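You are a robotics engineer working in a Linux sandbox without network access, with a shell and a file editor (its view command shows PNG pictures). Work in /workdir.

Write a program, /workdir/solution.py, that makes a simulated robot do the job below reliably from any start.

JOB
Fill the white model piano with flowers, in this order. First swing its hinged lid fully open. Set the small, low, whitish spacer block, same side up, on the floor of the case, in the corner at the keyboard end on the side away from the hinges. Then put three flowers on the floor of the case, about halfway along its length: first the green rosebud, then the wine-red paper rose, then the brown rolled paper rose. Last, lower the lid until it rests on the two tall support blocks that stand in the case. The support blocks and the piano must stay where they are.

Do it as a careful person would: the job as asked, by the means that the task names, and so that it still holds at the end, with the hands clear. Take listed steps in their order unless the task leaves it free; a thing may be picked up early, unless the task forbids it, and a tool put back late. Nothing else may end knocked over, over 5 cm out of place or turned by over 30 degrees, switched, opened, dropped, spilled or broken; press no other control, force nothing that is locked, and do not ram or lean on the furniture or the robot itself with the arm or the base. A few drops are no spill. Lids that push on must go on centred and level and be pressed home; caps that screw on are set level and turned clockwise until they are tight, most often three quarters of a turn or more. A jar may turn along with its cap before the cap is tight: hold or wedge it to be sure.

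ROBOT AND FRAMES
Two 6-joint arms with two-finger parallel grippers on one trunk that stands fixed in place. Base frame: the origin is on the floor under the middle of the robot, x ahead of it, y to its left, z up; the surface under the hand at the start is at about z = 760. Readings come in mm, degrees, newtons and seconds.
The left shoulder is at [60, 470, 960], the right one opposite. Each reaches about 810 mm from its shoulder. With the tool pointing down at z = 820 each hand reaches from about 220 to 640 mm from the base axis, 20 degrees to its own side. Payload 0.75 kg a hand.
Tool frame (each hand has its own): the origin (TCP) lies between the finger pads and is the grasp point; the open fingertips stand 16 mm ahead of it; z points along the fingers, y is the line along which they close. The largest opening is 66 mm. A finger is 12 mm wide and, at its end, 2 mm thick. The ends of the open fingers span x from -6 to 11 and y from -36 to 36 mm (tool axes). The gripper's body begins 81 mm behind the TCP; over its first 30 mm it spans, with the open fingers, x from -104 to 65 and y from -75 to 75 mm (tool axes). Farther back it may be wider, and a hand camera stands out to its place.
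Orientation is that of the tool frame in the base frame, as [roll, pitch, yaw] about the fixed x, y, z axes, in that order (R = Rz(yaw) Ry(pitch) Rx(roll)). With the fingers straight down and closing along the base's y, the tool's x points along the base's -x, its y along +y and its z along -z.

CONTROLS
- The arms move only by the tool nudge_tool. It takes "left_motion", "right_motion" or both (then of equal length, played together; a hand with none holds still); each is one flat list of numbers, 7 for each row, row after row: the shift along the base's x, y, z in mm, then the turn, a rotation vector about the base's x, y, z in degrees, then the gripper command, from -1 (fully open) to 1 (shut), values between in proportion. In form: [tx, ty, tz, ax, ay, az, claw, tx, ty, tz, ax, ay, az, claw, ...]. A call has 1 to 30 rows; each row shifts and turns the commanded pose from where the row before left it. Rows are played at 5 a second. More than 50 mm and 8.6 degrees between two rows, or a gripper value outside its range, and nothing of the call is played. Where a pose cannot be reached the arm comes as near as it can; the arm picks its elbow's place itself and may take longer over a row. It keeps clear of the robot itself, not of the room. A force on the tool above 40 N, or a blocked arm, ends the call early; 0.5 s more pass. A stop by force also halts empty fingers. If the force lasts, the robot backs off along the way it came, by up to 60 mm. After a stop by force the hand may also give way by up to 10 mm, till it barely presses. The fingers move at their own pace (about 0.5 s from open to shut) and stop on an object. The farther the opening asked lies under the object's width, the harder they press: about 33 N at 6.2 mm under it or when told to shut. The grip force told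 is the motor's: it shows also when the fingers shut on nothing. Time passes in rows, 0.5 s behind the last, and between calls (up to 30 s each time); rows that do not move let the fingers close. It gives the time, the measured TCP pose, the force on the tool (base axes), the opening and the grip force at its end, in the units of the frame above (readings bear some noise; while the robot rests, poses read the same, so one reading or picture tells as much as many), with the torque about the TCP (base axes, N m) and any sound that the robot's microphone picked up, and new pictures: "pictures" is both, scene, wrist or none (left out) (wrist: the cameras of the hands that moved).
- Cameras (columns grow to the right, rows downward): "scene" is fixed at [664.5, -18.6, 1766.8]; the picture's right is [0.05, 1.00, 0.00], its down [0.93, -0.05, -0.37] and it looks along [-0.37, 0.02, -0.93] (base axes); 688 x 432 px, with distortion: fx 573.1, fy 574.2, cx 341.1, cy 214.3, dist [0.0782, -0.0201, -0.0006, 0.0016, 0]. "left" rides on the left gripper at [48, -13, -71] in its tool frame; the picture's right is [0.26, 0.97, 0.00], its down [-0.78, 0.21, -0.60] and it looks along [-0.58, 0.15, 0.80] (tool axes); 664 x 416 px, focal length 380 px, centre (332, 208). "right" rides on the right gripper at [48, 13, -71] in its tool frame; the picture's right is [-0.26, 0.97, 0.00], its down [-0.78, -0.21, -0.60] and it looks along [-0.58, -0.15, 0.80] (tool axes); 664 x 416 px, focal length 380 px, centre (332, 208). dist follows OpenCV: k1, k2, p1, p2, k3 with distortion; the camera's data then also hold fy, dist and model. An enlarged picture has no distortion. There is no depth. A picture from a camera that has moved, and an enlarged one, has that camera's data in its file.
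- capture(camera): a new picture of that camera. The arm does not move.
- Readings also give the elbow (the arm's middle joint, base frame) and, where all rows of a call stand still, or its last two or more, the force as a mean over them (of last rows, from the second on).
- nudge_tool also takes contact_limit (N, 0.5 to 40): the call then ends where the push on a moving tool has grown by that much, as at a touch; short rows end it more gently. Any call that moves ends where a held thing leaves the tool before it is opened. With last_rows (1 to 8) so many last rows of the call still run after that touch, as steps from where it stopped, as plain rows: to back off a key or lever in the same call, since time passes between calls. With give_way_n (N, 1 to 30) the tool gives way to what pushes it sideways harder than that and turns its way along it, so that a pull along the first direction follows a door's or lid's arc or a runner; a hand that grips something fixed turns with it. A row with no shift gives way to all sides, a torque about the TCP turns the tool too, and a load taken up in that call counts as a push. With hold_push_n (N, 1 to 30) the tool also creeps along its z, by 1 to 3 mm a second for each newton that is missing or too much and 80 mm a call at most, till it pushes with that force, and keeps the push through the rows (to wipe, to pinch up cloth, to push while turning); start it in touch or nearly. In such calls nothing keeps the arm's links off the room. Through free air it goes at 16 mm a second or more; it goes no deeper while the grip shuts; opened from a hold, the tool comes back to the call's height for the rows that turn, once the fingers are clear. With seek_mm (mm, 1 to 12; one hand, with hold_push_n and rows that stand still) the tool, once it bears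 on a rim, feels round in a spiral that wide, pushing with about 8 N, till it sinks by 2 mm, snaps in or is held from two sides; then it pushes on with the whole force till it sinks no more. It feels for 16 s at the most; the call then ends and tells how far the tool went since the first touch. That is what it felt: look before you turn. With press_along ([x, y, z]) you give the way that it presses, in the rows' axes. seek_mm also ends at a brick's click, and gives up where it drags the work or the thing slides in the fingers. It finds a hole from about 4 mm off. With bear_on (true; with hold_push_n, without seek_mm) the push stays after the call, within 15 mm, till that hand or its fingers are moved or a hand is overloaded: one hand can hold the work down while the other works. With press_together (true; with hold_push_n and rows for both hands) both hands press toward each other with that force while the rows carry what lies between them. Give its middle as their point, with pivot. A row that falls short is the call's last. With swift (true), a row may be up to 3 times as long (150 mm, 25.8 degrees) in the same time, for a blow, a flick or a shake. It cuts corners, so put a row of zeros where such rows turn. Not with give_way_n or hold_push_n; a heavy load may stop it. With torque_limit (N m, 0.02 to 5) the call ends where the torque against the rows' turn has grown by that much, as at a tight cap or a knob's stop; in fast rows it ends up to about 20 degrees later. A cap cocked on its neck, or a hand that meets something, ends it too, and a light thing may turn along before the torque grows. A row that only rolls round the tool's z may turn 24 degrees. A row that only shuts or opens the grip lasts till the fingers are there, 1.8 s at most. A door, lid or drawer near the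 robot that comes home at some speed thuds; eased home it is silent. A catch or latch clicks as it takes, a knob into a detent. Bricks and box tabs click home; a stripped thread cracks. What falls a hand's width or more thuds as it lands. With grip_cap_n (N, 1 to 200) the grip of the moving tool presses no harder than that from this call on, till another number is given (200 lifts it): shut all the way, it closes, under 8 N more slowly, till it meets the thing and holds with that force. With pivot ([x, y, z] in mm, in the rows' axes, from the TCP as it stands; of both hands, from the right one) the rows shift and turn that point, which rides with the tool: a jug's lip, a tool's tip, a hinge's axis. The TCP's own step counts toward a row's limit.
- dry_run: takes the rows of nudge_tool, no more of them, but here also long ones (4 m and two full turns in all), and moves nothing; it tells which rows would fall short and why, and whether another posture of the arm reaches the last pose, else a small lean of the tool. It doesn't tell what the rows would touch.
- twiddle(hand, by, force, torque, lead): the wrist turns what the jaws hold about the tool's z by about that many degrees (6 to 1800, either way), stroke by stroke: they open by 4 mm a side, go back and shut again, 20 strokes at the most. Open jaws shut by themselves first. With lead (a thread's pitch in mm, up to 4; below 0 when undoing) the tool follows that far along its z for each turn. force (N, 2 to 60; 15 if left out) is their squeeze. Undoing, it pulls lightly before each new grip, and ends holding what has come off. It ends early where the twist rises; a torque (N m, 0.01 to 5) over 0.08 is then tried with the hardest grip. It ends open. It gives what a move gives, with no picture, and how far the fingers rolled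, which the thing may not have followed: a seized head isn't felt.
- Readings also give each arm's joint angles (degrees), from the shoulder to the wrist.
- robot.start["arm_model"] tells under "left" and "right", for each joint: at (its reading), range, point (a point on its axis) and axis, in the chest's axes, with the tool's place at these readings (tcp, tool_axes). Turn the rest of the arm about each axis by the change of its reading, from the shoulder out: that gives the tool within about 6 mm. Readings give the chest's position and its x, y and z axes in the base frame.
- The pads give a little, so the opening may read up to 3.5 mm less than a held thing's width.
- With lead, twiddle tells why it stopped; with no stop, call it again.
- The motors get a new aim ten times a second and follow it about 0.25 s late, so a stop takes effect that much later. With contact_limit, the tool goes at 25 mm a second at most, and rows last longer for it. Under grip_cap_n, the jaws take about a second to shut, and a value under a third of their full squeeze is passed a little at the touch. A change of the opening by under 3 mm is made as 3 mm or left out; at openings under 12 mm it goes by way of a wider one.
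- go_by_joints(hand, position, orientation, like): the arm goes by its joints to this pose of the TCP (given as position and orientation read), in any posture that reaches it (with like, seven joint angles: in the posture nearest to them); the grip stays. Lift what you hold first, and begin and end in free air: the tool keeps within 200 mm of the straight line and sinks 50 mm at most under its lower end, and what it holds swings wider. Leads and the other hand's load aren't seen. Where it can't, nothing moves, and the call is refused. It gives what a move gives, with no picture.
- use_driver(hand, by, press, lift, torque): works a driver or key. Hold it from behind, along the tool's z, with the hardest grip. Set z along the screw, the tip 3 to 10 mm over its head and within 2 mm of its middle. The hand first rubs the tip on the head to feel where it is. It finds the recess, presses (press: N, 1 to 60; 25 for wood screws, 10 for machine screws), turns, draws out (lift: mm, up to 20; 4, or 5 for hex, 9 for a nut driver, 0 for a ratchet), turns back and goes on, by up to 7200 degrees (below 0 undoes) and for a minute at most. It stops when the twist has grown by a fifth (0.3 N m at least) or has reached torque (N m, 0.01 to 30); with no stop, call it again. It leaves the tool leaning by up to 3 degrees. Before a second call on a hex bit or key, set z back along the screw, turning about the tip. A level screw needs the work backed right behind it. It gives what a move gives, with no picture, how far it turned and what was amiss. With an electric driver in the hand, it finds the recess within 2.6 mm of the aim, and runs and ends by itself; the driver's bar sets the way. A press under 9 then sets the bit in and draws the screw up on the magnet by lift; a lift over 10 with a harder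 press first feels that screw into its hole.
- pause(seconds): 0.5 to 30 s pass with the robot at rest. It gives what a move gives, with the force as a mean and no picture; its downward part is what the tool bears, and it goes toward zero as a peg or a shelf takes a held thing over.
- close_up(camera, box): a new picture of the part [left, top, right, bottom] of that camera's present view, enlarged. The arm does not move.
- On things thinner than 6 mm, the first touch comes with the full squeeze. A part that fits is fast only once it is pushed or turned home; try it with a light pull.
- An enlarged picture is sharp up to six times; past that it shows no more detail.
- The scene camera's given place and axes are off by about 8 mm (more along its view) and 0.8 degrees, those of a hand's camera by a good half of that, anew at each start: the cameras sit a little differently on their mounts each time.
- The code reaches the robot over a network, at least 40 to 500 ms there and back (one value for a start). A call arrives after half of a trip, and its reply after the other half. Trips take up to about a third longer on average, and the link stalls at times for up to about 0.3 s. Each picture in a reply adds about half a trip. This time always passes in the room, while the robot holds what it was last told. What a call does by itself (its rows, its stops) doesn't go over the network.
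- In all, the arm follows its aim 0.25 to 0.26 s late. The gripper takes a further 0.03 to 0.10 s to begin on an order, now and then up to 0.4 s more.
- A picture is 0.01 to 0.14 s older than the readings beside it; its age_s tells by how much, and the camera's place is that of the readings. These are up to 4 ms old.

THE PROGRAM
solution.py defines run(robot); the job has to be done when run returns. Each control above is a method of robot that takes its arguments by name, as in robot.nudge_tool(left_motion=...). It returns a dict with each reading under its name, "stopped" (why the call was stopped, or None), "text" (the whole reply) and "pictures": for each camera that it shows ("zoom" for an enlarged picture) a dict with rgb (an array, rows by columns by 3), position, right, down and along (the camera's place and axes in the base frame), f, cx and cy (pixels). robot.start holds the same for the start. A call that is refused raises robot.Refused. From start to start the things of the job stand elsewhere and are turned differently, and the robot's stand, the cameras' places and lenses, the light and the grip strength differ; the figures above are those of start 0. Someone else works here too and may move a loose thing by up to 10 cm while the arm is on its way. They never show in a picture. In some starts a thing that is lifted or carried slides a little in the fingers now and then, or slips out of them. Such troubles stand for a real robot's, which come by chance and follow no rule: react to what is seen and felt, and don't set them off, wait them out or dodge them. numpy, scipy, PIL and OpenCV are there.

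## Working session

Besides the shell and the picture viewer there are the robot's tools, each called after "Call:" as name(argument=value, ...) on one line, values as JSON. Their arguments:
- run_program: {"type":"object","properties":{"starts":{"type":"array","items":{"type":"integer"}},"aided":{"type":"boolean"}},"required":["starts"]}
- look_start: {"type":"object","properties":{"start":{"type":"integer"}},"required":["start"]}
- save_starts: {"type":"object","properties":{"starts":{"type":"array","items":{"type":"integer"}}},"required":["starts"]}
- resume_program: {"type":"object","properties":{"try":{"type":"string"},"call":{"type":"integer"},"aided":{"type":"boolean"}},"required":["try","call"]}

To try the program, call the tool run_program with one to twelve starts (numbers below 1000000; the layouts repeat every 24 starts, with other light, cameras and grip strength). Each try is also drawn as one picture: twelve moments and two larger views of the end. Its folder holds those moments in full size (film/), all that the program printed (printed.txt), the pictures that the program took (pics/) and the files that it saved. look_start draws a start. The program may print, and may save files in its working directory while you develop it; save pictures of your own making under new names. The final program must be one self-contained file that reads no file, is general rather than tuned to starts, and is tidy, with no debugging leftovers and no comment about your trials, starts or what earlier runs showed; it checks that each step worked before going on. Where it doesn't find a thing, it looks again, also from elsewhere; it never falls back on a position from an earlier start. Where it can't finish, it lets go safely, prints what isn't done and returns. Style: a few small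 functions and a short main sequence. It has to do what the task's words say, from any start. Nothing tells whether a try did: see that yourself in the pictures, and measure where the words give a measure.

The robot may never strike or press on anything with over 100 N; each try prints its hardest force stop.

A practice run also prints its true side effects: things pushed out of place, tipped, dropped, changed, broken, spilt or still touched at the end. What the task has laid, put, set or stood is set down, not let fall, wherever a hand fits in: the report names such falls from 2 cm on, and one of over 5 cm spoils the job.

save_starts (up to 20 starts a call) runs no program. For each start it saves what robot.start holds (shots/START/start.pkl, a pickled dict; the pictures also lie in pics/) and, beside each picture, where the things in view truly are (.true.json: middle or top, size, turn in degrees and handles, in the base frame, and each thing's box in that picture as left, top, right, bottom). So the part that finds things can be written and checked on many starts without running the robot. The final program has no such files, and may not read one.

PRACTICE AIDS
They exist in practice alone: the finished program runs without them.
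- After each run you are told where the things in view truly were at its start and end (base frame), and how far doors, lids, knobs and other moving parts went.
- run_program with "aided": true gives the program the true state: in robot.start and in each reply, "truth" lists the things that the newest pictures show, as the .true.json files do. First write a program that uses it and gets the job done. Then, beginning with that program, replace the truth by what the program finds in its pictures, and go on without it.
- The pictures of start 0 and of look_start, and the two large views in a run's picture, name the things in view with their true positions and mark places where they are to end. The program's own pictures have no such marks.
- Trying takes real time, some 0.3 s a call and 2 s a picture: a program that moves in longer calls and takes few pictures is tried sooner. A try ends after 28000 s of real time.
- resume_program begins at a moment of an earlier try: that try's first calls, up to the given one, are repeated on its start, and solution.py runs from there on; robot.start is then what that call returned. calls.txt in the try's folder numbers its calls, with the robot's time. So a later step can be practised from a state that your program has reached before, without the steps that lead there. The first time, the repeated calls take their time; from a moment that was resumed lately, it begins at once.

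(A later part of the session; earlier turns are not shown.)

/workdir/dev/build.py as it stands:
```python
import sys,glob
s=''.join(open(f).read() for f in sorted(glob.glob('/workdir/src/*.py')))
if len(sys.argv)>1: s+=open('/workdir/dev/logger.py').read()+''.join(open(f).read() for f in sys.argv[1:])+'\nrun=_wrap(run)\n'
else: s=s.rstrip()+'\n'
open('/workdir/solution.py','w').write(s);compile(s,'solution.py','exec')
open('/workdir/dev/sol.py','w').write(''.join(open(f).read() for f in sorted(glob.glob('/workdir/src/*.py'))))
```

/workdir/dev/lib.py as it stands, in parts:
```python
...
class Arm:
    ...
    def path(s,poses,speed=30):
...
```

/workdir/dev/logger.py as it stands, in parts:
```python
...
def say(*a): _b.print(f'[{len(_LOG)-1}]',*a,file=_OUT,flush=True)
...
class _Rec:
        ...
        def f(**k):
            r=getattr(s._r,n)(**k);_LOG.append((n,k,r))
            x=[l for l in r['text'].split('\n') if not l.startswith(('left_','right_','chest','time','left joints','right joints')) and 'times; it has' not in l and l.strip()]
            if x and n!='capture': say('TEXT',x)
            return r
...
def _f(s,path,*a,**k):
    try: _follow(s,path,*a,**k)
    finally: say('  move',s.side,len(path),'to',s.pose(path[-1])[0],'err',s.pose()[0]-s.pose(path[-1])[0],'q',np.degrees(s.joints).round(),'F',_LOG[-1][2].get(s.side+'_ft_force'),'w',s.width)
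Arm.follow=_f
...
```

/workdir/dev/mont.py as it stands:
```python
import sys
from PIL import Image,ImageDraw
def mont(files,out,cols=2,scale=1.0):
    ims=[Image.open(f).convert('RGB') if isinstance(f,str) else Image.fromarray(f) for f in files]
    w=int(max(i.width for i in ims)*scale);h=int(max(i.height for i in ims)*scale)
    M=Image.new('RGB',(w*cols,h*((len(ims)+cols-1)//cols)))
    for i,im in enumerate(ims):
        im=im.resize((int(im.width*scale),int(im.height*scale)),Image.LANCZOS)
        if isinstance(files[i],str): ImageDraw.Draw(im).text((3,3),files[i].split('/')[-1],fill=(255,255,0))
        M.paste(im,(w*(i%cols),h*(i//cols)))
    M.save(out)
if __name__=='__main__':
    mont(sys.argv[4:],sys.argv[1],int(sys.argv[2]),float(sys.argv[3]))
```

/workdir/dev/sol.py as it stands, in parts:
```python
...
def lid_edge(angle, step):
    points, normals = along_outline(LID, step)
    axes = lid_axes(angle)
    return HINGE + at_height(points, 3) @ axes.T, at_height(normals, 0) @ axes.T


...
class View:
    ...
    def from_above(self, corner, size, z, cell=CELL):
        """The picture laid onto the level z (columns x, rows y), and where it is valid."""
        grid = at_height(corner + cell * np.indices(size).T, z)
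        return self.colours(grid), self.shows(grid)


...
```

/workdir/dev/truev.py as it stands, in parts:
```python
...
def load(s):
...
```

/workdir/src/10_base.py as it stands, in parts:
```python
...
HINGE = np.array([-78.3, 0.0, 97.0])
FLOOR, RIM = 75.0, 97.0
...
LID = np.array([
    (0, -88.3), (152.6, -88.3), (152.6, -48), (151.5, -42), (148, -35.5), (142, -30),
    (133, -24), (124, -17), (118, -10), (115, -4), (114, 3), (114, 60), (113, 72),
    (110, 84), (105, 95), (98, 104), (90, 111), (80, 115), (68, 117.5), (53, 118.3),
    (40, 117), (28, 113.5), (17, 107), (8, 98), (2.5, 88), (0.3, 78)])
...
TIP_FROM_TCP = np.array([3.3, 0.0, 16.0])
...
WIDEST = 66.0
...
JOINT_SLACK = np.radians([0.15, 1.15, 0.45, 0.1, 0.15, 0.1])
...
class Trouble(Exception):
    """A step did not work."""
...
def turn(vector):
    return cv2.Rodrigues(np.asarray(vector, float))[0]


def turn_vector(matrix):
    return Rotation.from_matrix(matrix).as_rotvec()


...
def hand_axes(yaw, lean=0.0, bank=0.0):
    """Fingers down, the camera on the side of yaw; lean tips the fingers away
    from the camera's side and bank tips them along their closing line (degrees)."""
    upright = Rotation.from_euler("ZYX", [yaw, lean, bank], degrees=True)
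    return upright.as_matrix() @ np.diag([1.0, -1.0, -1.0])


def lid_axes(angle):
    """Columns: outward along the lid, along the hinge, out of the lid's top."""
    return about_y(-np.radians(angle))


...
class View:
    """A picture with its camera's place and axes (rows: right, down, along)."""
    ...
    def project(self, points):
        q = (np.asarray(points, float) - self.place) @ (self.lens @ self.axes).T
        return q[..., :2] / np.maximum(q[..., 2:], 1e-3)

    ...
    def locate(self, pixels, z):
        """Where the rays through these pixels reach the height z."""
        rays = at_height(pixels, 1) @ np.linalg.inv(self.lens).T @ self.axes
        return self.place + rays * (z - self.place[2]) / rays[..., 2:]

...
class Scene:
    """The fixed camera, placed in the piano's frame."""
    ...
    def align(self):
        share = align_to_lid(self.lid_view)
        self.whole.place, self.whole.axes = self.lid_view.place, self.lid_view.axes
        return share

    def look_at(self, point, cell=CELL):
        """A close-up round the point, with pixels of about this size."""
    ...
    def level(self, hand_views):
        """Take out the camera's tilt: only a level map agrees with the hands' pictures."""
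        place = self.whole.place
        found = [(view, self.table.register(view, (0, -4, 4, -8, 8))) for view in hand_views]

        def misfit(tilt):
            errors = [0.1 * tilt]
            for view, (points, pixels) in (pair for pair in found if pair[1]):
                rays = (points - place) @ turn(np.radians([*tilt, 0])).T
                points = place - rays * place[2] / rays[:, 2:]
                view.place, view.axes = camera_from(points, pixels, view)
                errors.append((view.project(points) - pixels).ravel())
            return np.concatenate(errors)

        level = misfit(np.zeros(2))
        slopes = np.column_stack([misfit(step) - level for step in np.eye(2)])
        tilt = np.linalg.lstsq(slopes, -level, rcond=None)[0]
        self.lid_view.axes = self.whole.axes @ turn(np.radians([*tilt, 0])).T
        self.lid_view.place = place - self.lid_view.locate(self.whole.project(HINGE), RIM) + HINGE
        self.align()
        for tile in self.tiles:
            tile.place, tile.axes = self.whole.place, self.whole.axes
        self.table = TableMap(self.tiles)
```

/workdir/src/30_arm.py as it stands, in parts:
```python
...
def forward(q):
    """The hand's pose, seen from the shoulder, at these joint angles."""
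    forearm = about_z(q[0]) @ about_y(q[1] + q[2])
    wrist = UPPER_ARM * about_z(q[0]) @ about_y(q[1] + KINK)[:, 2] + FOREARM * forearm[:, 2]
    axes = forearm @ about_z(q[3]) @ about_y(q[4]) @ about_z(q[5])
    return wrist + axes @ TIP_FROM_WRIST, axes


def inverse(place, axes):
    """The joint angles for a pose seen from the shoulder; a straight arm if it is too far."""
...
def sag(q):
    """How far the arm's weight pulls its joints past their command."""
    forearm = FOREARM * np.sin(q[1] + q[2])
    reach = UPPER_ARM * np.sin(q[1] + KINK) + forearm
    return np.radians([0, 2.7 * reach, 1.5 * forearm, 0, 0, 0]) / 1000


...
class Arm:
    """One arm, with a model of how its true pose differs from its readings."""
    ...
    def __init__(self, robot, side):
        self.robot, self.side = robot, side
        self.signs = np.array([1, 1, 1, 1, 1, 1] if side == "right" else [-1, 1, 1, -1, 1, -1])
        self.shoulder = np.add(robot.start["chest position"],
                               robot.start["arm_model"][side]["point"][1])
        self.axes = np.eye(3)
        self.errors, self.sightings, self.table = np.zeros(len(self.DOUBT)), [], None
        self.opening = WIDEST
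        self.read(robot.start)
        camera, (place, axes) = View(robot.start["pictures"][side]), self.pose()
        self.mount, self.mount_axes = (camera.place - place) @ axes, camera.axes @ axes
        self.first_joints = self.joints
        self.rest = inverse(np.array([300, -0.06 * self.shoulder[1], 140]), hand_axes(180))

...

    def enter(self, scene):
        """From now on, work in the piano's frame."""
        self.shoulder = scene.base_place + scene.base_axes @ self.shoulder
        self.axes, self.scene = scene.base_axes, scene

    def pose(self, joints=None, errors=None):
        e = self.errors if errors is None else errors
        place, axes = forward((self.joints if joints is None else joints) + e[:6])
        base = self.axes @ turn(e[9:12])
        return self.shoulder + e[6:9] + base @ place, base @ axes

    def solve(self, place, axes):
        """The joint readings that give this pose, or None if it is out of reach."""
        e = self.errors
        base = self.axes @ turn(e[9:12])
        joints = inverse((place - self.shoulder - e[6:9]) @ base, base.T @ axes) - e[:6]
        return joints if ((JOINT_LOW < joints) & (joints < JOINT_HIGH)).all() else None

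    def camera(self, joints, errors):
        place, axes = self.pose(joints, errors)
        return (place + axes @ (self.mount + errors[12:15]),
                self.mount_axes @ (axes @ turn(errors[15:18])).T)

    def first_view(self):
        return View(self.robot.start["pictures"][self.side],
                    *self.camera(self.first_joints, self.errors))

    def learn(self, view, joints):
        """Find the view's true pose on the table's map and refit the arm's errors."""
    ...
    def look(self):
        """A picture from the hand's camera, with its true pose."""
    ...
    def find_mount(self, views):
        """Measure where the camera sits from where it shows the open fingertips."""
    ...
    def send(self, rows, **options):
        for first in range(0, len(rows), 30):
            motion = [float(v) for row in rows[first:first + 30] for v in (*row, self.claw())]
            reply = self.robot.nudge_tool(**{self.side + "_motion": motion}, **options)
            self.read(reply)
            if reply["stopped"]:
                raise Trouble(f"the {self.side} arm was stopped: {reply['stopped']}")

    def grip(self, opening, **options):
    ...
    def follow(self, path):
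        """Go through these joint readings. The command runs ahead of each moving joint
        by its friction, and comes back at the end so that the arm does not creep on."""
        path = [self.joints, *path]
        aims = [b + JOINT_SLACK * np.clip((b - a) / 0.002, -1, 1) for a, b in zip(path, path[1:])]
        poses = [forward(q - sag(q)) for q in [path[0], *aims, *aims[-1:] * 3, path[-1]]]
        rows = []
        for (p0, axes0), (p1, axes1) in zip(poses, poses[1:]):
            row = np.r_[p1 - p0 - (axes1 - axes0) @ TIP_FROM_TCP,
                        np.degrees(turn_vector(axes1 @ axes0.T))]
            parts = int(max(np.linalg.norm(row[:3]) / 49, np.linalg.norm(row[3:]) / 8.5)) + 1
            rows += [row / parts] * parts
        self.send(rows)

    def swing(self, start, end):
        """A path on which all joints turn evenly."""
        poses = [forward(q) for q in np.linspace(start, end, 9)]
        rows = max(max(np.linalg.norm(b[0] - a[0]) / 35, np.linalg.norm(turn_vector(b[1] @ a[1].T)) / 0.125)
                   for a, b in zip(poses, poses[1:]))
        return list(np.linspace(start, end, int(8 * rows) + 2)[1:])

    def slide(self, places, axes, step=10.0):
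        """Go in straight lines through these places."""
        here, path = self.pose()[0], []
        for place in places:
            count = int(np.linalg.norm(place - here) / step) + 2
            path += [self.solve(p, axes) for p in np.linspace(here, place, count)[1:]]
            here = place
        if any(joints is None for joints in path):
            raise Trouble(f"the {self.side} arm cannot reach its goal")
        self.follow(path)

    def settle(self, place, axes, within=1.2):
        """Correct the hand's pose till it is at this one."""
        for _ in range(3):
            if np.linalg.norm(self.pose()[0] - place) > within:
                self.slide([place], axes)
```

```bash
cd /workdir; cat $(ls -d runs/* | tail -1)/out.txt
```

```text
[1]   move right 8 to [ 360.  -441.8 1100. ] err [-0.1  0.4  0.1] q [  6. -10.  90.  -0.  99.   6.] F [1.2, -0.1, 2.3] w 66.0
[2]   move left 14 to [ 360.   441.8 1100. ] err [-0.7  0.2  0.1] q [ -6. -10.  90.   0.  99.  -6.] F [-3.3, 0.0, -3.0] w 66.0
[12] [ -88.8 -110.1  999.7] [ 275.9 -400.2 -760. ] 0.7753846153846153
[12] [-109.1 -173.3 1001.2]
[12]   look right True cam surprise [-13.3 -76.3  -1.6] tip [ 201.2 -130.   336.1] moved [-16.4 -76.4  -0.9] res [0. 0. 0.]
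[13]   move right 7 to [150.  60. 200.] err [ 0.1  1.2 -3.7] q [ 23.  17.  84.  -0.  82. -24.] F [2.2, 0.6, -1.9] w 66.0
[14]   look right True cam surprise [17.2 -0.1  2. ] tip [167.8  61.7 198.7] moved [17.7  0.5  1.7] res [-0.1  0.  -0. ]
[15]   move right 13 to [140.  -0. 170.] err [-0.5 -1.3  2.4] q [ 30.   9. 102.   5.  57.  70.] F [-6.6, -3.7, -3.8] w 66.0
[16]   look right True cam surprise [1.5 1.3 0.1] tip [141.4  -0.3 172.3] moved [1.3 0.4 0.1] res [-0.1 -0.1 -0.1]
[16] [ 44.5  13.1 -87.1] True [ 42.6  12.8 -87.1]
[16] [[ 0.  -0.8 -0.6]
 [-1.  -0.  -0. ]
 [-0.   0.6 -0.8]] [ 43.6 -64.  120.3]
[17]   move right 4 to [ 68.8 -64.  157.6] err [ 1.5 -0.1 -5.8] q [ 39.  13. 107.   8.  30.  76.] F [-5.1, -5.1, -5.8] w 40.1
[18]   look right True cam surprise [-2.3 -1.1 -1.4] tip [ 66.9 -64.  152.6] moved [-2.7  0.1 -0.7] res [ 0.  -0.   0.2]
[19]   move right 1 to [ 68.8 -64.  157.6] err [-1.2 -0.8  3.4] q [ 39.  11. 108.  10.  30.  75.] F [0.4, 1.9, 0.2] w 40.1
[20]   move right 1 to [ 68.8 -64.  157.6] err [ 1.5  1.1 -4. ] q [ 39.  12. 107.   8.  30.  76.] F [-3.0, -3.9, -4.2] w 40.1
[21]   move right 1 to [ 68.8 -64.  157.6] err [-1.1 -1.4  3.5] q [ 39.  11. 107.   9.  30.  75.] F [1.2, 0.0, 0.0] w 40.1
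[22]   move right 5 to [ 43.6 -64.  120.3] err [ 1.   1.5 -4.6] q [ 39.  20. 104.  10.  26.  74.] F [0.8, 0.5, -2.3] w 40.1
[23]   look right True cam surprise [-0.3 -0.2  0.3] tip [ 44.4 -62.6 116. ] moved [-0.3 -0.1  0.4] res [0.1 0.  0. ]
[24]   move right 1 to [ 43.6 -64.  120.3] err [-0.6 -1.   3.8] q [ 40.  19. 104.  10.  26.  75.] F [-1.7, -0.9, -2.4] w 40.1
[25]   move right 1 to [ 43.6 -64.  120.3] err [ 0.5  0.7 -3.3] q [ 39.  20. 104.  10.  26.  74.] F [1.9, 0.5, -1.4] w 40.1
[26]   move right 1 to [ 43.6 -64.  120.3] err [-0.7 -0.1  3.1] q [ 39.  19. 104.  10.  26.  75.] F [-1.2, -0.3, -2.6] w 40.1
[27]   move right 7 to [ 27.2 -64.  172.7] err [ 0.5  0.4 -2. ] q [40. 17. 96.  6. 36. 78.] F [-5.9, -4.8, -5.6] w 40.1
[28]   look right True cam surprise [0.2 0.5 0.3] tip [ 27.8 -63.3 170.8] moved [0.1 0.3 0.1] res [-0.1 -0.1 -0.1]
[30]   move right 11 to [-27.3 -64.  225.3] err [-1.2 -0.6  1. ] q [40. 25. 73.  5. 51. 81.] F [4.6, 2.4, 0.3] w 40.1
[31]   look right True cam surprise [ 1.3  0.8 -0.7] tip [-28.3 -64.5 225.7] moved [ 0.4  0.  -0.8] res [-0.4 -0.2  0.2]
[33]   move right 9 to [-84.5 -64.  226.3] err [ 0.1  0.  -1.3] q [41. 39. 50.  4. 60. 83.] F [-11.1, -9.0, -6.7] w 40.1
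[34]   look right True cam surprise [ 0.8  0.3 -0. ] tip [-84.1 -64.  225.6] moved [ 0.4 -0.  -0. ] res [-0.3 -0.2  0. ]
[36]   move right 3 to [-98.9 -64.  222.6] err [0.8 0.3 3.9] q [41. 43. 42.  4. 64. 83.] F [2.3, 2.5, 1.6] w 40.1
[37]   look right True cam surprise [ 0.4 -0.2 -0.1] tip [-98.2 -64.  226.6] moved [ 0.2 -0.3 -0.1] res [-0.3  0.  -0. ]
[39]   move right 6 to [-69.4 -64.  259.2] err [-0.5 -0.4 -4.5] q [41. 35. 50.  4. 64. 83.] F [0.0, 0.3, -2.3] w 40.1
[40]   look right True cam surprise [ 0.1 -0.1  0.1] tip [-70.  -64.4 254.7] moved [-0.1  0.   0.1] res [-0.2  0.  -0. ]
[42]   move right 5 to [ 40.  -0. 200.] err [-0.8  2.1  1.5] q [33. 31. 62.  2. 80. 75.] F [10.6, 6.5, 3.2] w 40.1
[43]   look right True cam surprise [-0.5 -0.7 -0.1] tip [ 38.9   2.1 201.2] moved [-0.3 -0.  -0.3] res [0.2 0.4 0.1]
[44]   move right 11 to [ 20.  -0. 160.] err [ 1.   0.  -4.1] q [ 30.  30.  73.  13.  64. 138.] F [14.4, 7.4, 1.8] w 40.1
[45]   look right True cam surprise [-0.2  0.4  0.6] tip [ 20.8  -0.5 156. ] moved [-0.   0.4  0.2] res [-0.  -0.1 -0.3]
[46]   move right 5 to [100.   0. 260.] err [-0.  -0.4  5.5] q [ 27.  11.  82.  14.  74. 137.] F [4.5, 2.9, 3.1] w 40.1
[47]   move right 17 to [332.6  94.1 339.6] err [ 0.3 -1.2  2.3] q [  6. -10.  90.  -0.  99.   6.] F [-6.5, 0.3, -5.9] w 40.1
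[50] [-0.5  0.2 -0.4 -0.1 -2.4  0.9] [ -3.4 -80.6  -2. ] [-0.  -0.1 -0. ] [-0.5 -0.3 -1.3] [-0.4  0.3  0. ]
[50] real 83 cpu 16
```

```bash
cd /workdir; python3 - <<'E'
import re
p='src/10_base.py';s=open(p).read()
s=s.replace('''        self.lid_view.axes = self.whole.axes @ turn(np.radians([*tilt, 0])).T
        self.lid_view.place = place - self.lid_view.locate(self.whole.project(HINGE), RIM) + HINGE
''','''        righting = turn(np.radians([*tilt, 0]))
        self.lid_view.place, self.lid_view.axes = righting @ place, self.whole.axes @ righting.T
''')
open(p,'w').write(s)
p='src/30_arm.py';s=open(p).read()
a=s.index('        self.signs = np.array');b=s.index('    def enter')
s=s[:a]+'''        self.shoulder_in_base = np.add(robot.start["chest position"],
                                       robot.start["arm_model"][side]["point"][1])
        self.shoulder, self.axes, self.scene = self.shoulder_in_base, np.eye(3), None
        self.errors, self.sightings = np.zeros(len(self.DOUBT)), []
        self.read(robot.start)
        self.first_joints = self.aim = self.joints
        self.opening, self.slack, self.way = WIDEST, JOINT_SLACK, np.zeros(6)
        camera, (place, axes) = View(robot.start["pictures"][side]), self.pose()
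        self.mount, self.mount_axes = (camera.place - place) @ axes, camera.axes @ axes
        self.rest = inverse(np.array([300, -0.06 * self.shoulder[1], 140]), hand_axes(180))

    def read(self, reply):
        axes = Rotation.from_euler("xyz", reply[self.side + "_orientation"], degrees=True).as_matrix()
        tip = reply[self.side + "_position"] + axes @ TIP_FROM_TCP
        self.joints = inverse(tip - self.shoulder_in_base, axes)
        self.width = reply[self.side + "_width"]

'''+s[b:]
s=s.replace('''            if reply["stopped"]:
''','''            if reply["stopped"]:
                self.aim, self.way = self.joints, np.zeros(6)
''')
a=s.index('        path = [self.joints, *path]');b=s.index('        rows = []')
s=s[:a]+'''        path = np.array([self.joints, *path])
        ways = np.clip(np.diff(path, axis=0) / 0.002, -1, 1)
        aims = list(path[1:] + self.slack * ways)
        poses = [forward(q - sag(q)) for q in [self.aim, *aims, *aims[-1:] * 3, path[-1]]]
'''+s[b:]
s=s.replace('''        self.send(rows)
''','''        self.send(rows)
        self.learn_slack(path[0], path[-1], ways[-1])

    def learn_slack(self, start, goal, way):
        """A joint that overshoots on turning back has less friction than was thought."""
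        slid = (np.abs(way) == 1) & ((self.joints - start) * way > 0.001)
        gain = 0.35 if np.abs(goal - start).max() < 0.15 else 0.15
        excess = gain * (self.joints - goal) * way * (slid & (way * self.way < 0))
        slack = np.clip(self.slack - excess, 0.3 * JOINT_SLACK, 2 * JOINT_SLACK)
        self.aim = np.where(slid, self.joints + (slack - self.slack) * way, goal)
        self.slack, self.way = slack, np.where(slid, way, self.way)
''')
open(p,'w').write(s)
p='dev/logger.py';s=open(p).read()
s=s.replace("'w',s.width)","'w',s.width,'slack',np.degrees(s.slack[:3]).round(2).tolist())")
open(p,'w').write(s)
E
python3 dev/build.py dev/x1.py
```

```text
(no output)
```

Call:
run_program(starts=[3], aided=true)

```text
start 3: the program crashed; ended at 58 s after 34 calls; force stops 0; side effects: piano lid is still touched; picture: runs/009_start3/film.png
truly, at the start (base frame, mm): piano lid middle [499.0, -68.0, 873.0], turned to 11.9 degrees (shut 12.0, open 96.0); low spacer block middle [448.0, -224.0, 768.0], turned 167.0 degrees; green rosebud middle [288.0, -83.0, 773.0], turned 94.0 degrees; piano case top [513.0, -57.0, 835.0], turned -135.0 degrees; wine-red paper rose middle [344.0, -129.0, 774.0], turned -21.0 degrees; rolled paper rose middle [551.0, 86.0, 768.0], turned 123.0 degrees; tall support block middle [445.0, -38.0, 853.0], turned -135.0 degrees; tall support block middle [530.0, -124.0, 853.0], turned -135.0 degrees; model piano middle [488.0, -78.0, 808.0], turned -135.0 degrees; sanding block middle [530.0, -361.0, 775.0], turned -45.0 degrees
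truly, at the end (base frame, mm): piano lid middle [542.0, -26.0, 923.0], turned to 84.8 degrees (shut 12.0, open 96.0); low spacer block middle [448.0, -224.0, 768.0], turned 167.0 degrees; green rosebud middle [288.0, -83.0, 773.0], turned 94.0 degrees; piano case top [514.0, -57.0, 835.0], turned -135.0 degrees; wine-red paper rose middle [344.0, -129.0, 774.0], turned -21.0 degrees; rolled paper rose middle [551.0, 86.0, 768.0], turned 123.0 degrees; tall support block middle [445.0, -38.0, 853.0], turned -135.0 degrees; model piano middle [488.0, -78.0, 808.0], turned -135.0 degrees; tall support block middle [530.0, -124.0, 853.0], turned -135.0 degrees; wooden craft stick middle [682.0, -110.0, 761.0], turned -49.0 degrees; glass mixing mat middle [800.0, 3.0, 762.0], turned -135.0 degrees; sanding block middle [530.0, -361.0, 775.0], turned -45.0 degrees
truly, parts that move: piano lid turns from 12 (shut) to 96 (open) degrees: 11.9 at the start, 11.9 to 84.8 on the way, 84.8 at the end
Traceback (most recent call last):
  File "solution.py", line 574, in run
    try: fn(_Rec(robot))
         ~~^^^^^^^^^^^^^
  File "solution.py", line 599, in run
    R.slide([cage(a,ax,1) for a in np.linspace(a0,a1,int((a1-a0)/3)+2)[1:]],ax);R.look();scene.look_at((-10,10,120));a0=a1
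    ~~~~~~~^^^^^^^^^^^^^^^^^^^^^^^^^^^^^^^^^^^^^^^^^^^^^^^^^^^^^^^^^^^^^^^^^^^^
  File "solution.py", line 531, in slide
    raise Trouble(f"the {self.side} arm cannot reach its goal")
<run_path>.Trouble: the right arm cannot reach its goal
```

```bash
cd /workdir; D=$(ls -d runs/* | tail -1); grep -v look $D/out.txt | sed 's/ q \[[^]]*\]//' | tail -22; python3 dev/mont.py view/a.png 3 0.7 $(ls $D/pics/*zoom.png | tail -6)
```

```text
 [-0.   0.6 -0.8]] [ 43.6 -64.  120.3]
[17]   move right 4 to [ 68.8 -64.  157.6] err [ 1.4  0.5 -4.1] F [0.7, -0.2, -2.3] w 40.1 slack [0.12, 1.05, 0.52]
[19]   move right 1 to [ 68.8 -64.  157.6] err [-1.1 -0.1  1.6] F [1.1, 1.9, 0.2] w 40.1 slack [0.11, 1.03, 0.52]
[20]   move right 1 to [ 68.8 -64.  157.6] err [ 0.5 -0.4 -0. ] F [-3.8, -4.8, -3.8] w 40.1 slack [0.11, 1.03, 0.52]
[21]   move right 5 to [ 43.6 -64.  120.3] err [-1.7 -2.4  1.5] F [1.7, 2.8, 0.6] w 40.1 slack [0.11, 1.01, 0.39]
[23]   move right 1 to [ 43.6 -64.  120.3] err [-1.1 -0.8  0.5] F [5.6, 5.6, 1.5] w 40.1 slack [0.11, 1.01, 0.44]
[24]   move right 1 to [ 43.6 -64.  120.3] err [ 1.8 -0.5 -2.5] F [2.8, 1.9, -0.2] w 40.1 slack [0.11, 1.01, 0.44]
[25]   move right 1 to [ 43.6 -64.  120.3] err [-3.4  0.2  3.5] F [3.2, 1.1, -1.0] w 40.1 slack [0.11, 1.01, 0.25]
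[26]   move right 7 to [ 27.2 -64.  172.7] err [ 1.1 -0.5 -3.1] F [-3.4, -5.5, -5.9] w 40.1 slack [0.11, 1.01, 0.25]
[29]   move right 12 to [-27.3 -64.  225.3] err [ 0.1 -3.   1.4] F [-2.3, -0.6, -1.2] w 40.1 slack [0.11, 1.01, 0.25]
[32]   move right 9 to [-84.5 -64.  226.3] err [-0.5 -2.2  1.4] F [-14.1, -16.3, -8.7] w 40.1 slack [0.11, 1.01, 0.25]
[34] Traceback (most recent call last):
  File "solution.py", line 574, in run
    try: fn(_Rec(robot))
         ~~^^^^^^^^^^^^^
  File "solution.py", line 599, in run
    ~~~~~~~^^^^^^^^^^^^^^^^^^^^^^^^^^^^^^^^^^^^^^^^^^^^^^^^^^^^^^^^^^^^^^^^^^^^
  File "solution.py", line 531, in slide
    raise Trouble(f"the {self.side} arm cannot reach its goal")
<run_path>.Trouble: the right arm cannot reach its goal

[34] real 62 cpu 13
```

View /workdir/view/a.png

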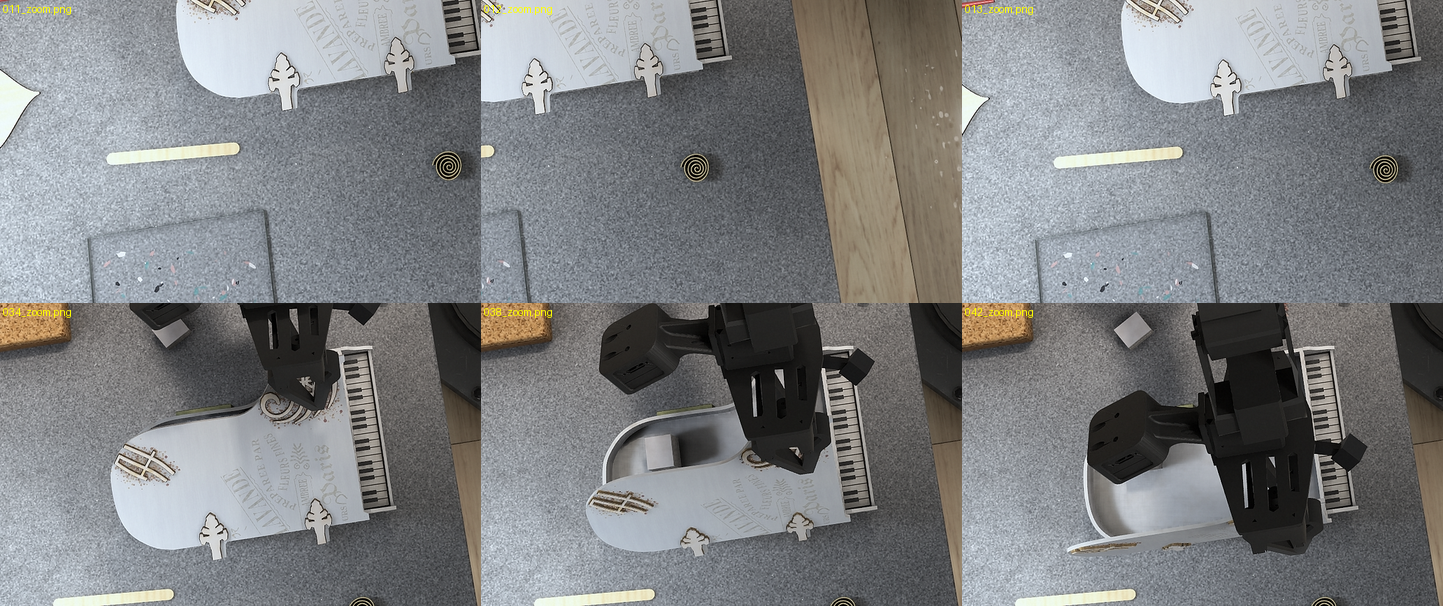

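```bash
cd /workdir; python3 - <<'E'
p='src/30_arm.py';s=open(p).read()
a=s.index('    def slide(');b=s.index('    def settle')
s=s[:a]+'''    def slide(self, *poses, step=10.0):
        """Go in straight lines through these poses."""
        path = []
        for (p0, axes0), (p1, axes1) in zip((self.pose(), *poses), poses):
            spin = turn_vector(axes1 @ axes0.T)
            for t in np.linspace(0, 1, int(np.linalg.norm(p1 - p0) / step) + 2)[1:]:
                path.append(self.solve(p0 + t * (p1 - p0), turn(t * spin) @ axes0))
        if any(joints is None for joints in path):
            raise Trouble(f"the {self.side} arm cannot reach its goal")
        self.follow(path)

'''+s[b:]
s=s.replace("self.slide([place], axes)","self.slide((place, axes))")
open(p,'w').write(s)
E
cat > dev/x1.py <<'E'
def cage(angle,bias,back=0,w=40):
    axes=hand_axes(-90,0,-np.interp(angle,[12,96],[34,52]))
    out,_,top=lid_axes(angle).T
    rel=np.arctan2(-axes[:,2]@top,-axes[:,2]@out)
    push=w/2*np.cos(rel)-max(0,14.6*np.tan(rel-.113));pull=6-w/2*np.cos(rel)+max(0,14.6*np.tan(-rel-.113))
    return HINGE+out*(138-w/2*abs(np.sin(rel)))+top*((push+pull)/2+bias*(push-pull)/2)+[0,-64,0]-back*axes[:,2],axes
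def run(robot):
    R,L=Arm(robot,'right'),Arm(robot,'left')
    for a in(R,L): a.follow(a.swing(a.joints,a.rest))
    scene=Scene(robot);say(scene.whole.place,scene.base_place,scene.align())
    for a in(R,L): a.enter(scene)
    scene.level([R.first_view(),L.first_view()]);say(scene.whole.place)
    vs=[R.first_view()];R.learn(vs[0],R.first_joints)
    def tr(): say('TRUTH',[(t.get('now'),t['centre']) for t in _LOG[-1][2]['truth'] if 'centre' in t and t['name'] in('piano lid','model piano')])
    for p,ax in(([150,60,200],hand_axes(0)),([140,0,170],hand_axes(-90,0,-15))):
        R.follow(R.swing(R.joints,R.solve(np.array(p,float),ax)));vs.append(R.look())
    say(R.mount,R.find_mount(vs),R.mount)
    R.opening=40
    R.follow(R.swing(R.joints,R.solve(*cage(12,0,45))));R.look();R.settle(*cage(12,0,45))
    R.slide(cage(12,0))
    a0=12
    for a1 in(60,85,89,92,94):
        R.slide(*[cage(a,1) for a in np.linspace(a0,a1,int((a1-a0)/3)+2)[1:]]);R.look();tr();a0=a1
        if a1==60: R.slide(cage(60,-.5));R.look();tr()
    R.slide(cage(95,0),cage(95,0,45));R.look();tr();scene.look_at((-10,10,120))
    for p,ax in(([40,0,200],hand_axes(-90,0,-10)),([20,0,160],hand_axes(-160,-20))):
        R.follow(R.swing(R.joints,R.solve(np.array(p,float),ax)));R.look()
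    R.slide((np.array([100,0,260.]),ax),step=30)
    R.follow(R.swing(R.joints,R.rest));scene.look_at((-10,10,100));scene.look_at((0,-40,90),.3);scene.look_at((0,50,90),.3)
    say(np.degrees(R.errors[:6]),R.errors[6:9],np.degrees(R.errors[9:12]),R.errors[12:15],np.degrees(R.errors[15:]))
E
python3 dev/build.py dev/x1.py; python3 -c "
import pickle;L,N=pickle.load(open('runs/009_start3/log.pkl','rb'));print(str(L[-1][2]['truth'])[:200])"
```

```text
[{'name': 'piano lid', 'centre': [542.0, -26.0, 923.0], 'handles': [[490.0, 15.0, 1006.0]], 'moves': 'turns', 'axis': [-0.7, 0.71, 0.0], 'pivot': [570.0, -48.0, 857.0], 'now': 84.8, 'shut_open': [12.0
```

Call:
run_program(starts=[3], aided=true)

```text
start 3: the program ran to its end; ended at 84 s after 46 calls; force stops 0; side effects: none; picture: runs/010_start3/film.png
truly, at the start (base frame, mm): piano lid middle [499.0, -68.0, 873.0], turned to 11.9 degrees (shut 12.0, open 96.0); low spacer block middle [448.0, -224.0, 768.0], turned 167.0 degrees; green rosebud middle [288.0, -83.0, 773.0], turned 94.0 degrees; piano case top [513.0, -57.0, 835.0], turned -135.0 degrees; wine-red paper rose middle [344.0, -129.0, 774.0], turned -21.0 degrees; rolled paper rose middle [551.0, 86.0, 768.0], turned 123.0 degrees; tall support block middle [445.0, -38.0, 853.0], turned -135.0 degrees; tall support block middle [530.0, -124.0, 853.0], turned -135.0 degrees; model piano middle [488.0, -78.0, 808.0], turned -135.0 degrees; sanding block middle [530.0, -361.0, 775.0], turned -45.0 degrees
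truly, at the end (base frame, mm): piano lid middle [551.0, -17.0, 923.0], turned to 96.0 degrees (shut 12.0, open 96.0); low spacer block middle [448.0, -224.0, 768.0], turned 167.0 degrees; piano case front corner top [415.0, -68.0, 835.0], turned -135.0 degrees; green rosebud middle [288.0, -83.0, 773.0], turned 94.0 degrees; piano case top [513.0, -57.0, 835.0], turned -135.0 degrees; wine-red paper rose middle [344.0, -129.0, 774.0], turned -21.0 degrees; rolled paper rose middle [551.0, 86.0, 768.0], turned 123.0 degrees; piece of cream muslin middle [449.0, -721.0, 860.0], its own corners [[473.0, -599.0, 861.0], [329.0, -734.0, 861.0], [422.0, -838.0, 861.0], [566.0, -703.0, 861.0]], 100% lying open; sanding block middle [530.0, -361.0, 775.0], turned -45.0 degrees; sponge middle [647.0, -484.0, 776.0]; tall support block middle [530.0, -124.0, 853.0], turned -135.0 degrees
truly, parts that move: piano lid turns from 12 (shut) to 96 (open) degrees: 11.9 at the start, 11.9 to 96 on the way, 96 at the end
```

```bash
cd /workdir; D=$(ls -d runs/* | tail -1); grep -v look $D/out.txt | sed 's/ q \[[^]]*\]//' | tail -22; python3 dev/mont.py view/a.png 3 0.7 $(ls $D/pics/*zoom.png | tail -3) $(ls $D/pics/*right.png | tail -3)
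```

```text
[21]   move right 1 to [ 68.8 -64.  157.6] err [-0.4  0.4  0.1] F [-1.4, 0.4, -2.5] w 40.1 slack [0.12, 0.92, 0.47]
[22]   move right 5 to [ 43.6 -64.  120.3] err [ 0.8 -1.7 -0.1] F [-1.4, -1.7, -3.2] w 40.1 slack [0.12, 0.92, 0.48]
[23]   move right 18 to [-28.6 -64.  221.9] err [-0.8  0.2  1.9] F [3.5, 4.1, 3.6] w 40.1 slack [0.12, 0.92, 0.48]
[24] TRUTH [(60.3, [522.0, -45.0, 915.0]), (None, [488.0, -78.0, 808.0])]
[25]   move right 3 to [ -8.6 -64.  210.4] err [-0.2  0.9 -4.7] F [1.2, 1.9, -3.3] w 40.1 slack [0.12, 1.05, 0.38]
[26] TRUTH [(48.6, [514.0, -53.0, 908.0]), (None, [488.0, -78.0, 808.0])]
[27]   move right 12 to [-81.7 -64.  221.7] err [-0.1 -0.2  1.4] F [6.8, 8.3, 1.9] w 40.1 slack [0.12, 1.05, 0.33]
[28] TRUTH [(84.4, [541.0, -26.0, 923.0]), (None, [488.0, -78.0, 808.0])]
[29]   move right 2 to [-89.1 -64.  220. ] err [ 2.1 -0.7 -2.4] F [-9.2, -7.8, -4.7] w 40.1 slack [0.12, 1.05, 0.33]
[30] TRUTH [(87.4, [544.0, -24.0, 923.0]), (None, [488.0, -78.0, 808.0])]
[31]   move right 2 to [-94.5 -64.  218.5] err [-1.3 -0.3  1.2] F [10.1, 11.8, 3.3] w 40.1 slack [0.12, 1.05, 0.33]
[32] TRUTH [(93.8, [549.0, -19.0, 923.0]), (None, [488.0, -78.0, 808.0])]
[33]   move right 1 to [-98.1 -64.  217.4] err [0.8 0.2 0.2] F [5.0, 5.7, 1.6] w 40.1 slack [0.12, 1.05, 0.33]
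[34] TRUTH [(93.6, [549.0, -19.0, 923.0]), (None, [488.0, -78.0, 808.0])]
[35]   move right 6 to [-65.3 -64.  244.6] err [-0.2  1.3 -1.5] F [-2.7, -2.5, -4.0] w 40.1 slack [0.12, 1.07, 0.34]
[36] TRUTH [(96.0, [551.0, -17.0, 923.0]), (None, [488.0, -78.0, 808.0])]
[38]   move right 6 to [ 40.   0. 200.] err [-0.9 -0.   3.3] F [-4.3, -2.2, -2.2] w 40.1 slack [0.12, 1.08, 0.26]
[40]   move right 11 to [ 20.   0. 160.] err [-0.   0.7 -0.9] F [4.4, 3.3, 1.2] w 40.1 slack [0.12, 1.09, 0.25]
[42]   move right 5 to [100.   0. 260.] err [-0.6 -0.6  2.1] F [1.3, 1.7, 0.5] w 40.1 slack [0.12, 1.09, 0.25]
[43]   move right 17 to [345.1 168.9 339.2] err [0.7 1.3 1.7] F [2.6, 1.3, 2.6] w 40.1 slack [0.12, 1.09, 0.25]
[46] [ 1.   0.3 -0.1 -0.  -2.7  0.9] [14.6  0.3 -0.9] [ 0.  -0.2  0. ] [-0.5 -0.4 -1. ] [-0.4  0.3  0.1]
[46] real 93 cpu 16
```

View /workdir/view/a.png

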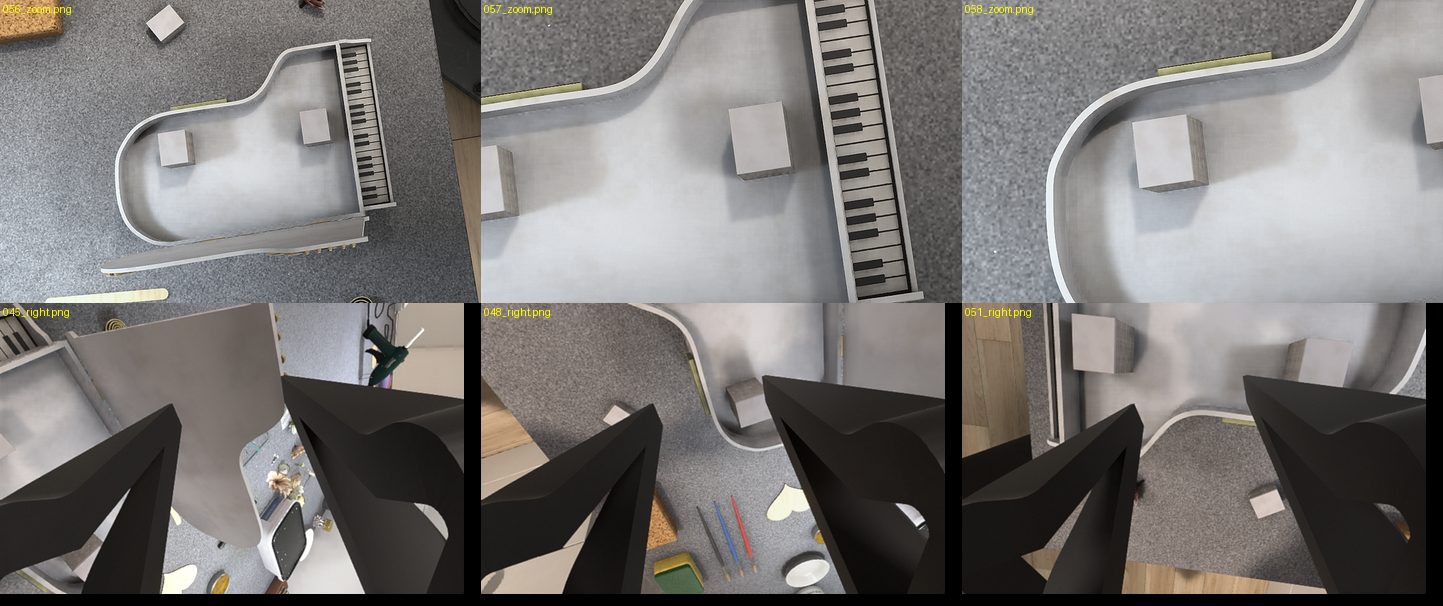

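```bash
cd /workdir
cat > dev/dv.py <<'E'
import sys,pickle,json,time,glob
from sol import *
from mont import mont
np.set_printoptions(suppress=True,linewidth=200,precision=1)
def mkview(d):
    v=View.__new__(View);v.__dict__.update(d);return v
def load(d):
    L,N=pickle.load(open(d+'/log.pkl','rb'))
    return L,[(i,t,mkview(o) if isinstance(o,dict) and 'lens' in o else o) for i,t,o in N]
def grid(im,x0,y0,px,step=20):
    im=im.copy()
    for x in range(int(np.ceil(x0/step))*step,int(x0+im.shape[1]*px),step):
        k=int((x-x0)/px);im[::5,k]=(0,255,255);cv2.putText(im,str(x),(k+1,10),0,.35,(255,255,0))
    for y in range(int(np.ceil(y0/step))*step,int(y0+im.shape[0]*px),step):
        k=int((y-y0)/px);im[k,::5]=(0,255,255);cv2.putText(im,str(y),(1,k-1),0,.35,(255,255,0))
    return im
E
python3 - <<'E'
import sys;sys.path.insert(0,'dev')
from dv import *
L,N=load('runs/010_start3');v=[o for i,t,o in N if t=='zoom'][-3]
print(v.place)
a=grid(v.from_above(np.array([-130,-130]),(660,760),97,.35)[0],-130,-130,.35)
for k in (0,):
  P,_=lid_edge(96,4)
  for q in v.locate(v.project(P),97): cv2.circle(a,tuple(((q[:2]+130)/.35).astype(int).tolist()),1,(255,0,0))
mont([a],'view/a.png',1)
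E
```

```text
[ -88.7 -110.2  999.7]
```

View /workdir/view/a.png

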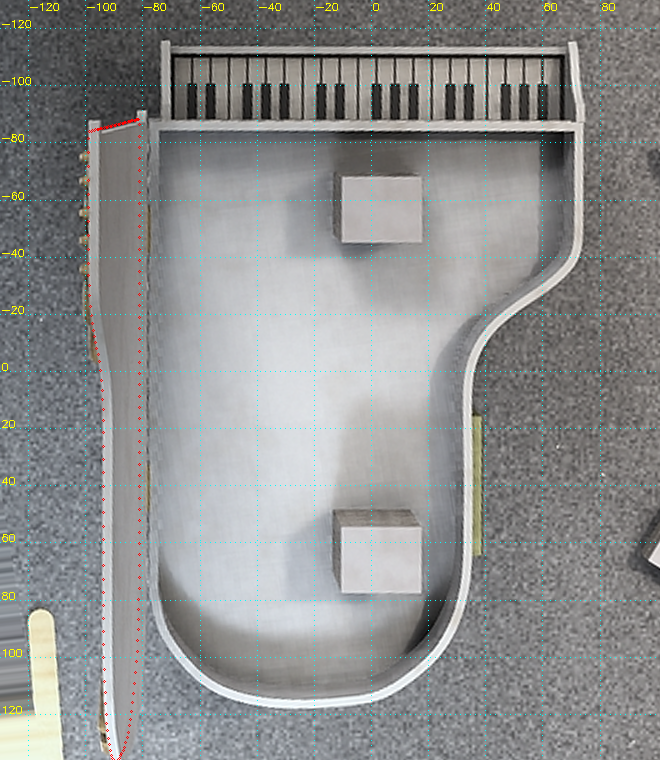

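```bash
cd /workdir
python3 - <<'E'
import sys;sys.path.insert(0,'dev')
from dv import *
S={};ims=[]
for s in range(24):
    d=pickle.load(open(f'shots/{s}/start.pkl','rb'))
    for c in('scene','left','right'):
        im=d['pictures'][c]['rgb'];l=np.log(im.astype(np.float32)+8);f=np.dstack([l[...,0]-l[...,1],l[...,1]-l[...,2],l[...,1]])
        for t in json.load(open(f'shots/{s}/pics/000_{c}.true.json'))['things']:
            if 'box' not in t or t['name'][:3] not in('low','gre','win','rol','san'):continue
            x0,y0,x1,y1=t['box'];w,h=x1-x0,y1-y0
            a=f[y0+h//4:y1-h//4,x0+w//4:x1-w//4].reshape(-1,3);b=f[max(0,y0-h):y1+h,max(0,x0-w):x1+w].reshape(-1,3)
            if len(a)<9:continue
            bg=np.median(b,0);S.setdefault(t['name'],[]).append(np.median(a,0)-bg);S.setdefault('bg',[]).append(bg)
for k,v in S.items(): print(k,len(v),[np.percentile(np.array(v)[:,i],[2,10,50,90,98]).astype(float).round(2).tolist() for i in range(3)])
L,N=load('runs/010_start3')
for i,t,v in N[:12]:
    l=np.log(v.from_above(np.array([-200,-110]),(200,140),0,2)[0].astype(np.float32)+8)[v.from_above(np.array([-200,-110]),(200,140),0,2)[1]]
    print(t,np.median(l[:,0]-l[:,1]).round(3),np.median(l[:,1]-l[:,2]).round(3),end='; ')
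E
```

```text
low spacer block 68 [[0.0, 0.01, 0.01, 0.02, 0.03], [-0.01, -0.01, -0.0, 0.01, 0.02], [-0.24, 0.34, 0.5, 0.62, 0.73]]
bg 270 [[-0.05, -0.01, 0.03, 0.08, 0.11], [-0.08, -0.05, 0.0, 0.05, 0.08], [4.31, 4.41, 4.6, 4.79, 4.88]]
green rosebud 56 [[-0.01, -0.01, 0.0, 0.01, 0.01], [0.23, 0.24, 0.27, 0.29, 0.34], [0.03, 0.14, 0.32, 0.46, 0.56]]
wine-red paper rose 69 [[0.15, 0.21, 0.26, 0.3, 0.34], [0.03, 0.04, 0.05, 0.07, 0.07], [-0.84, -0.64, -0.41, -0.07, 0.06]]
rolled paper rose 53 [[0.09, 0.1, 0.11, 0.13, 0.15], [0.31, 0.32, 0.36, 0.41, 0.43], [-0.31, -0.25, -0.15, -0.01, 0.08]]
sanding block 24 [[0.22, 0.23, 0.24, 0.25, 0.26], [0.32, 0.34, 0.38, 0.39, 0.39], [-0.09, -0.06, 0.32, 0.36, 0.45]]
zoom -0.011 -0.017; zoom 0.036 0.024; zoom 0.032 0.02; zoom -0.006 -0.011; zoom -0.015 -0.021; zoom -0.032 -0.038; zoom -0.033 -0.039; zoom -0.031 -0.038; zoom -0.032 -0.038; wrist 0.069 0.043; wrist 0.05 0.026; wrist 0.055 0.026; 
```

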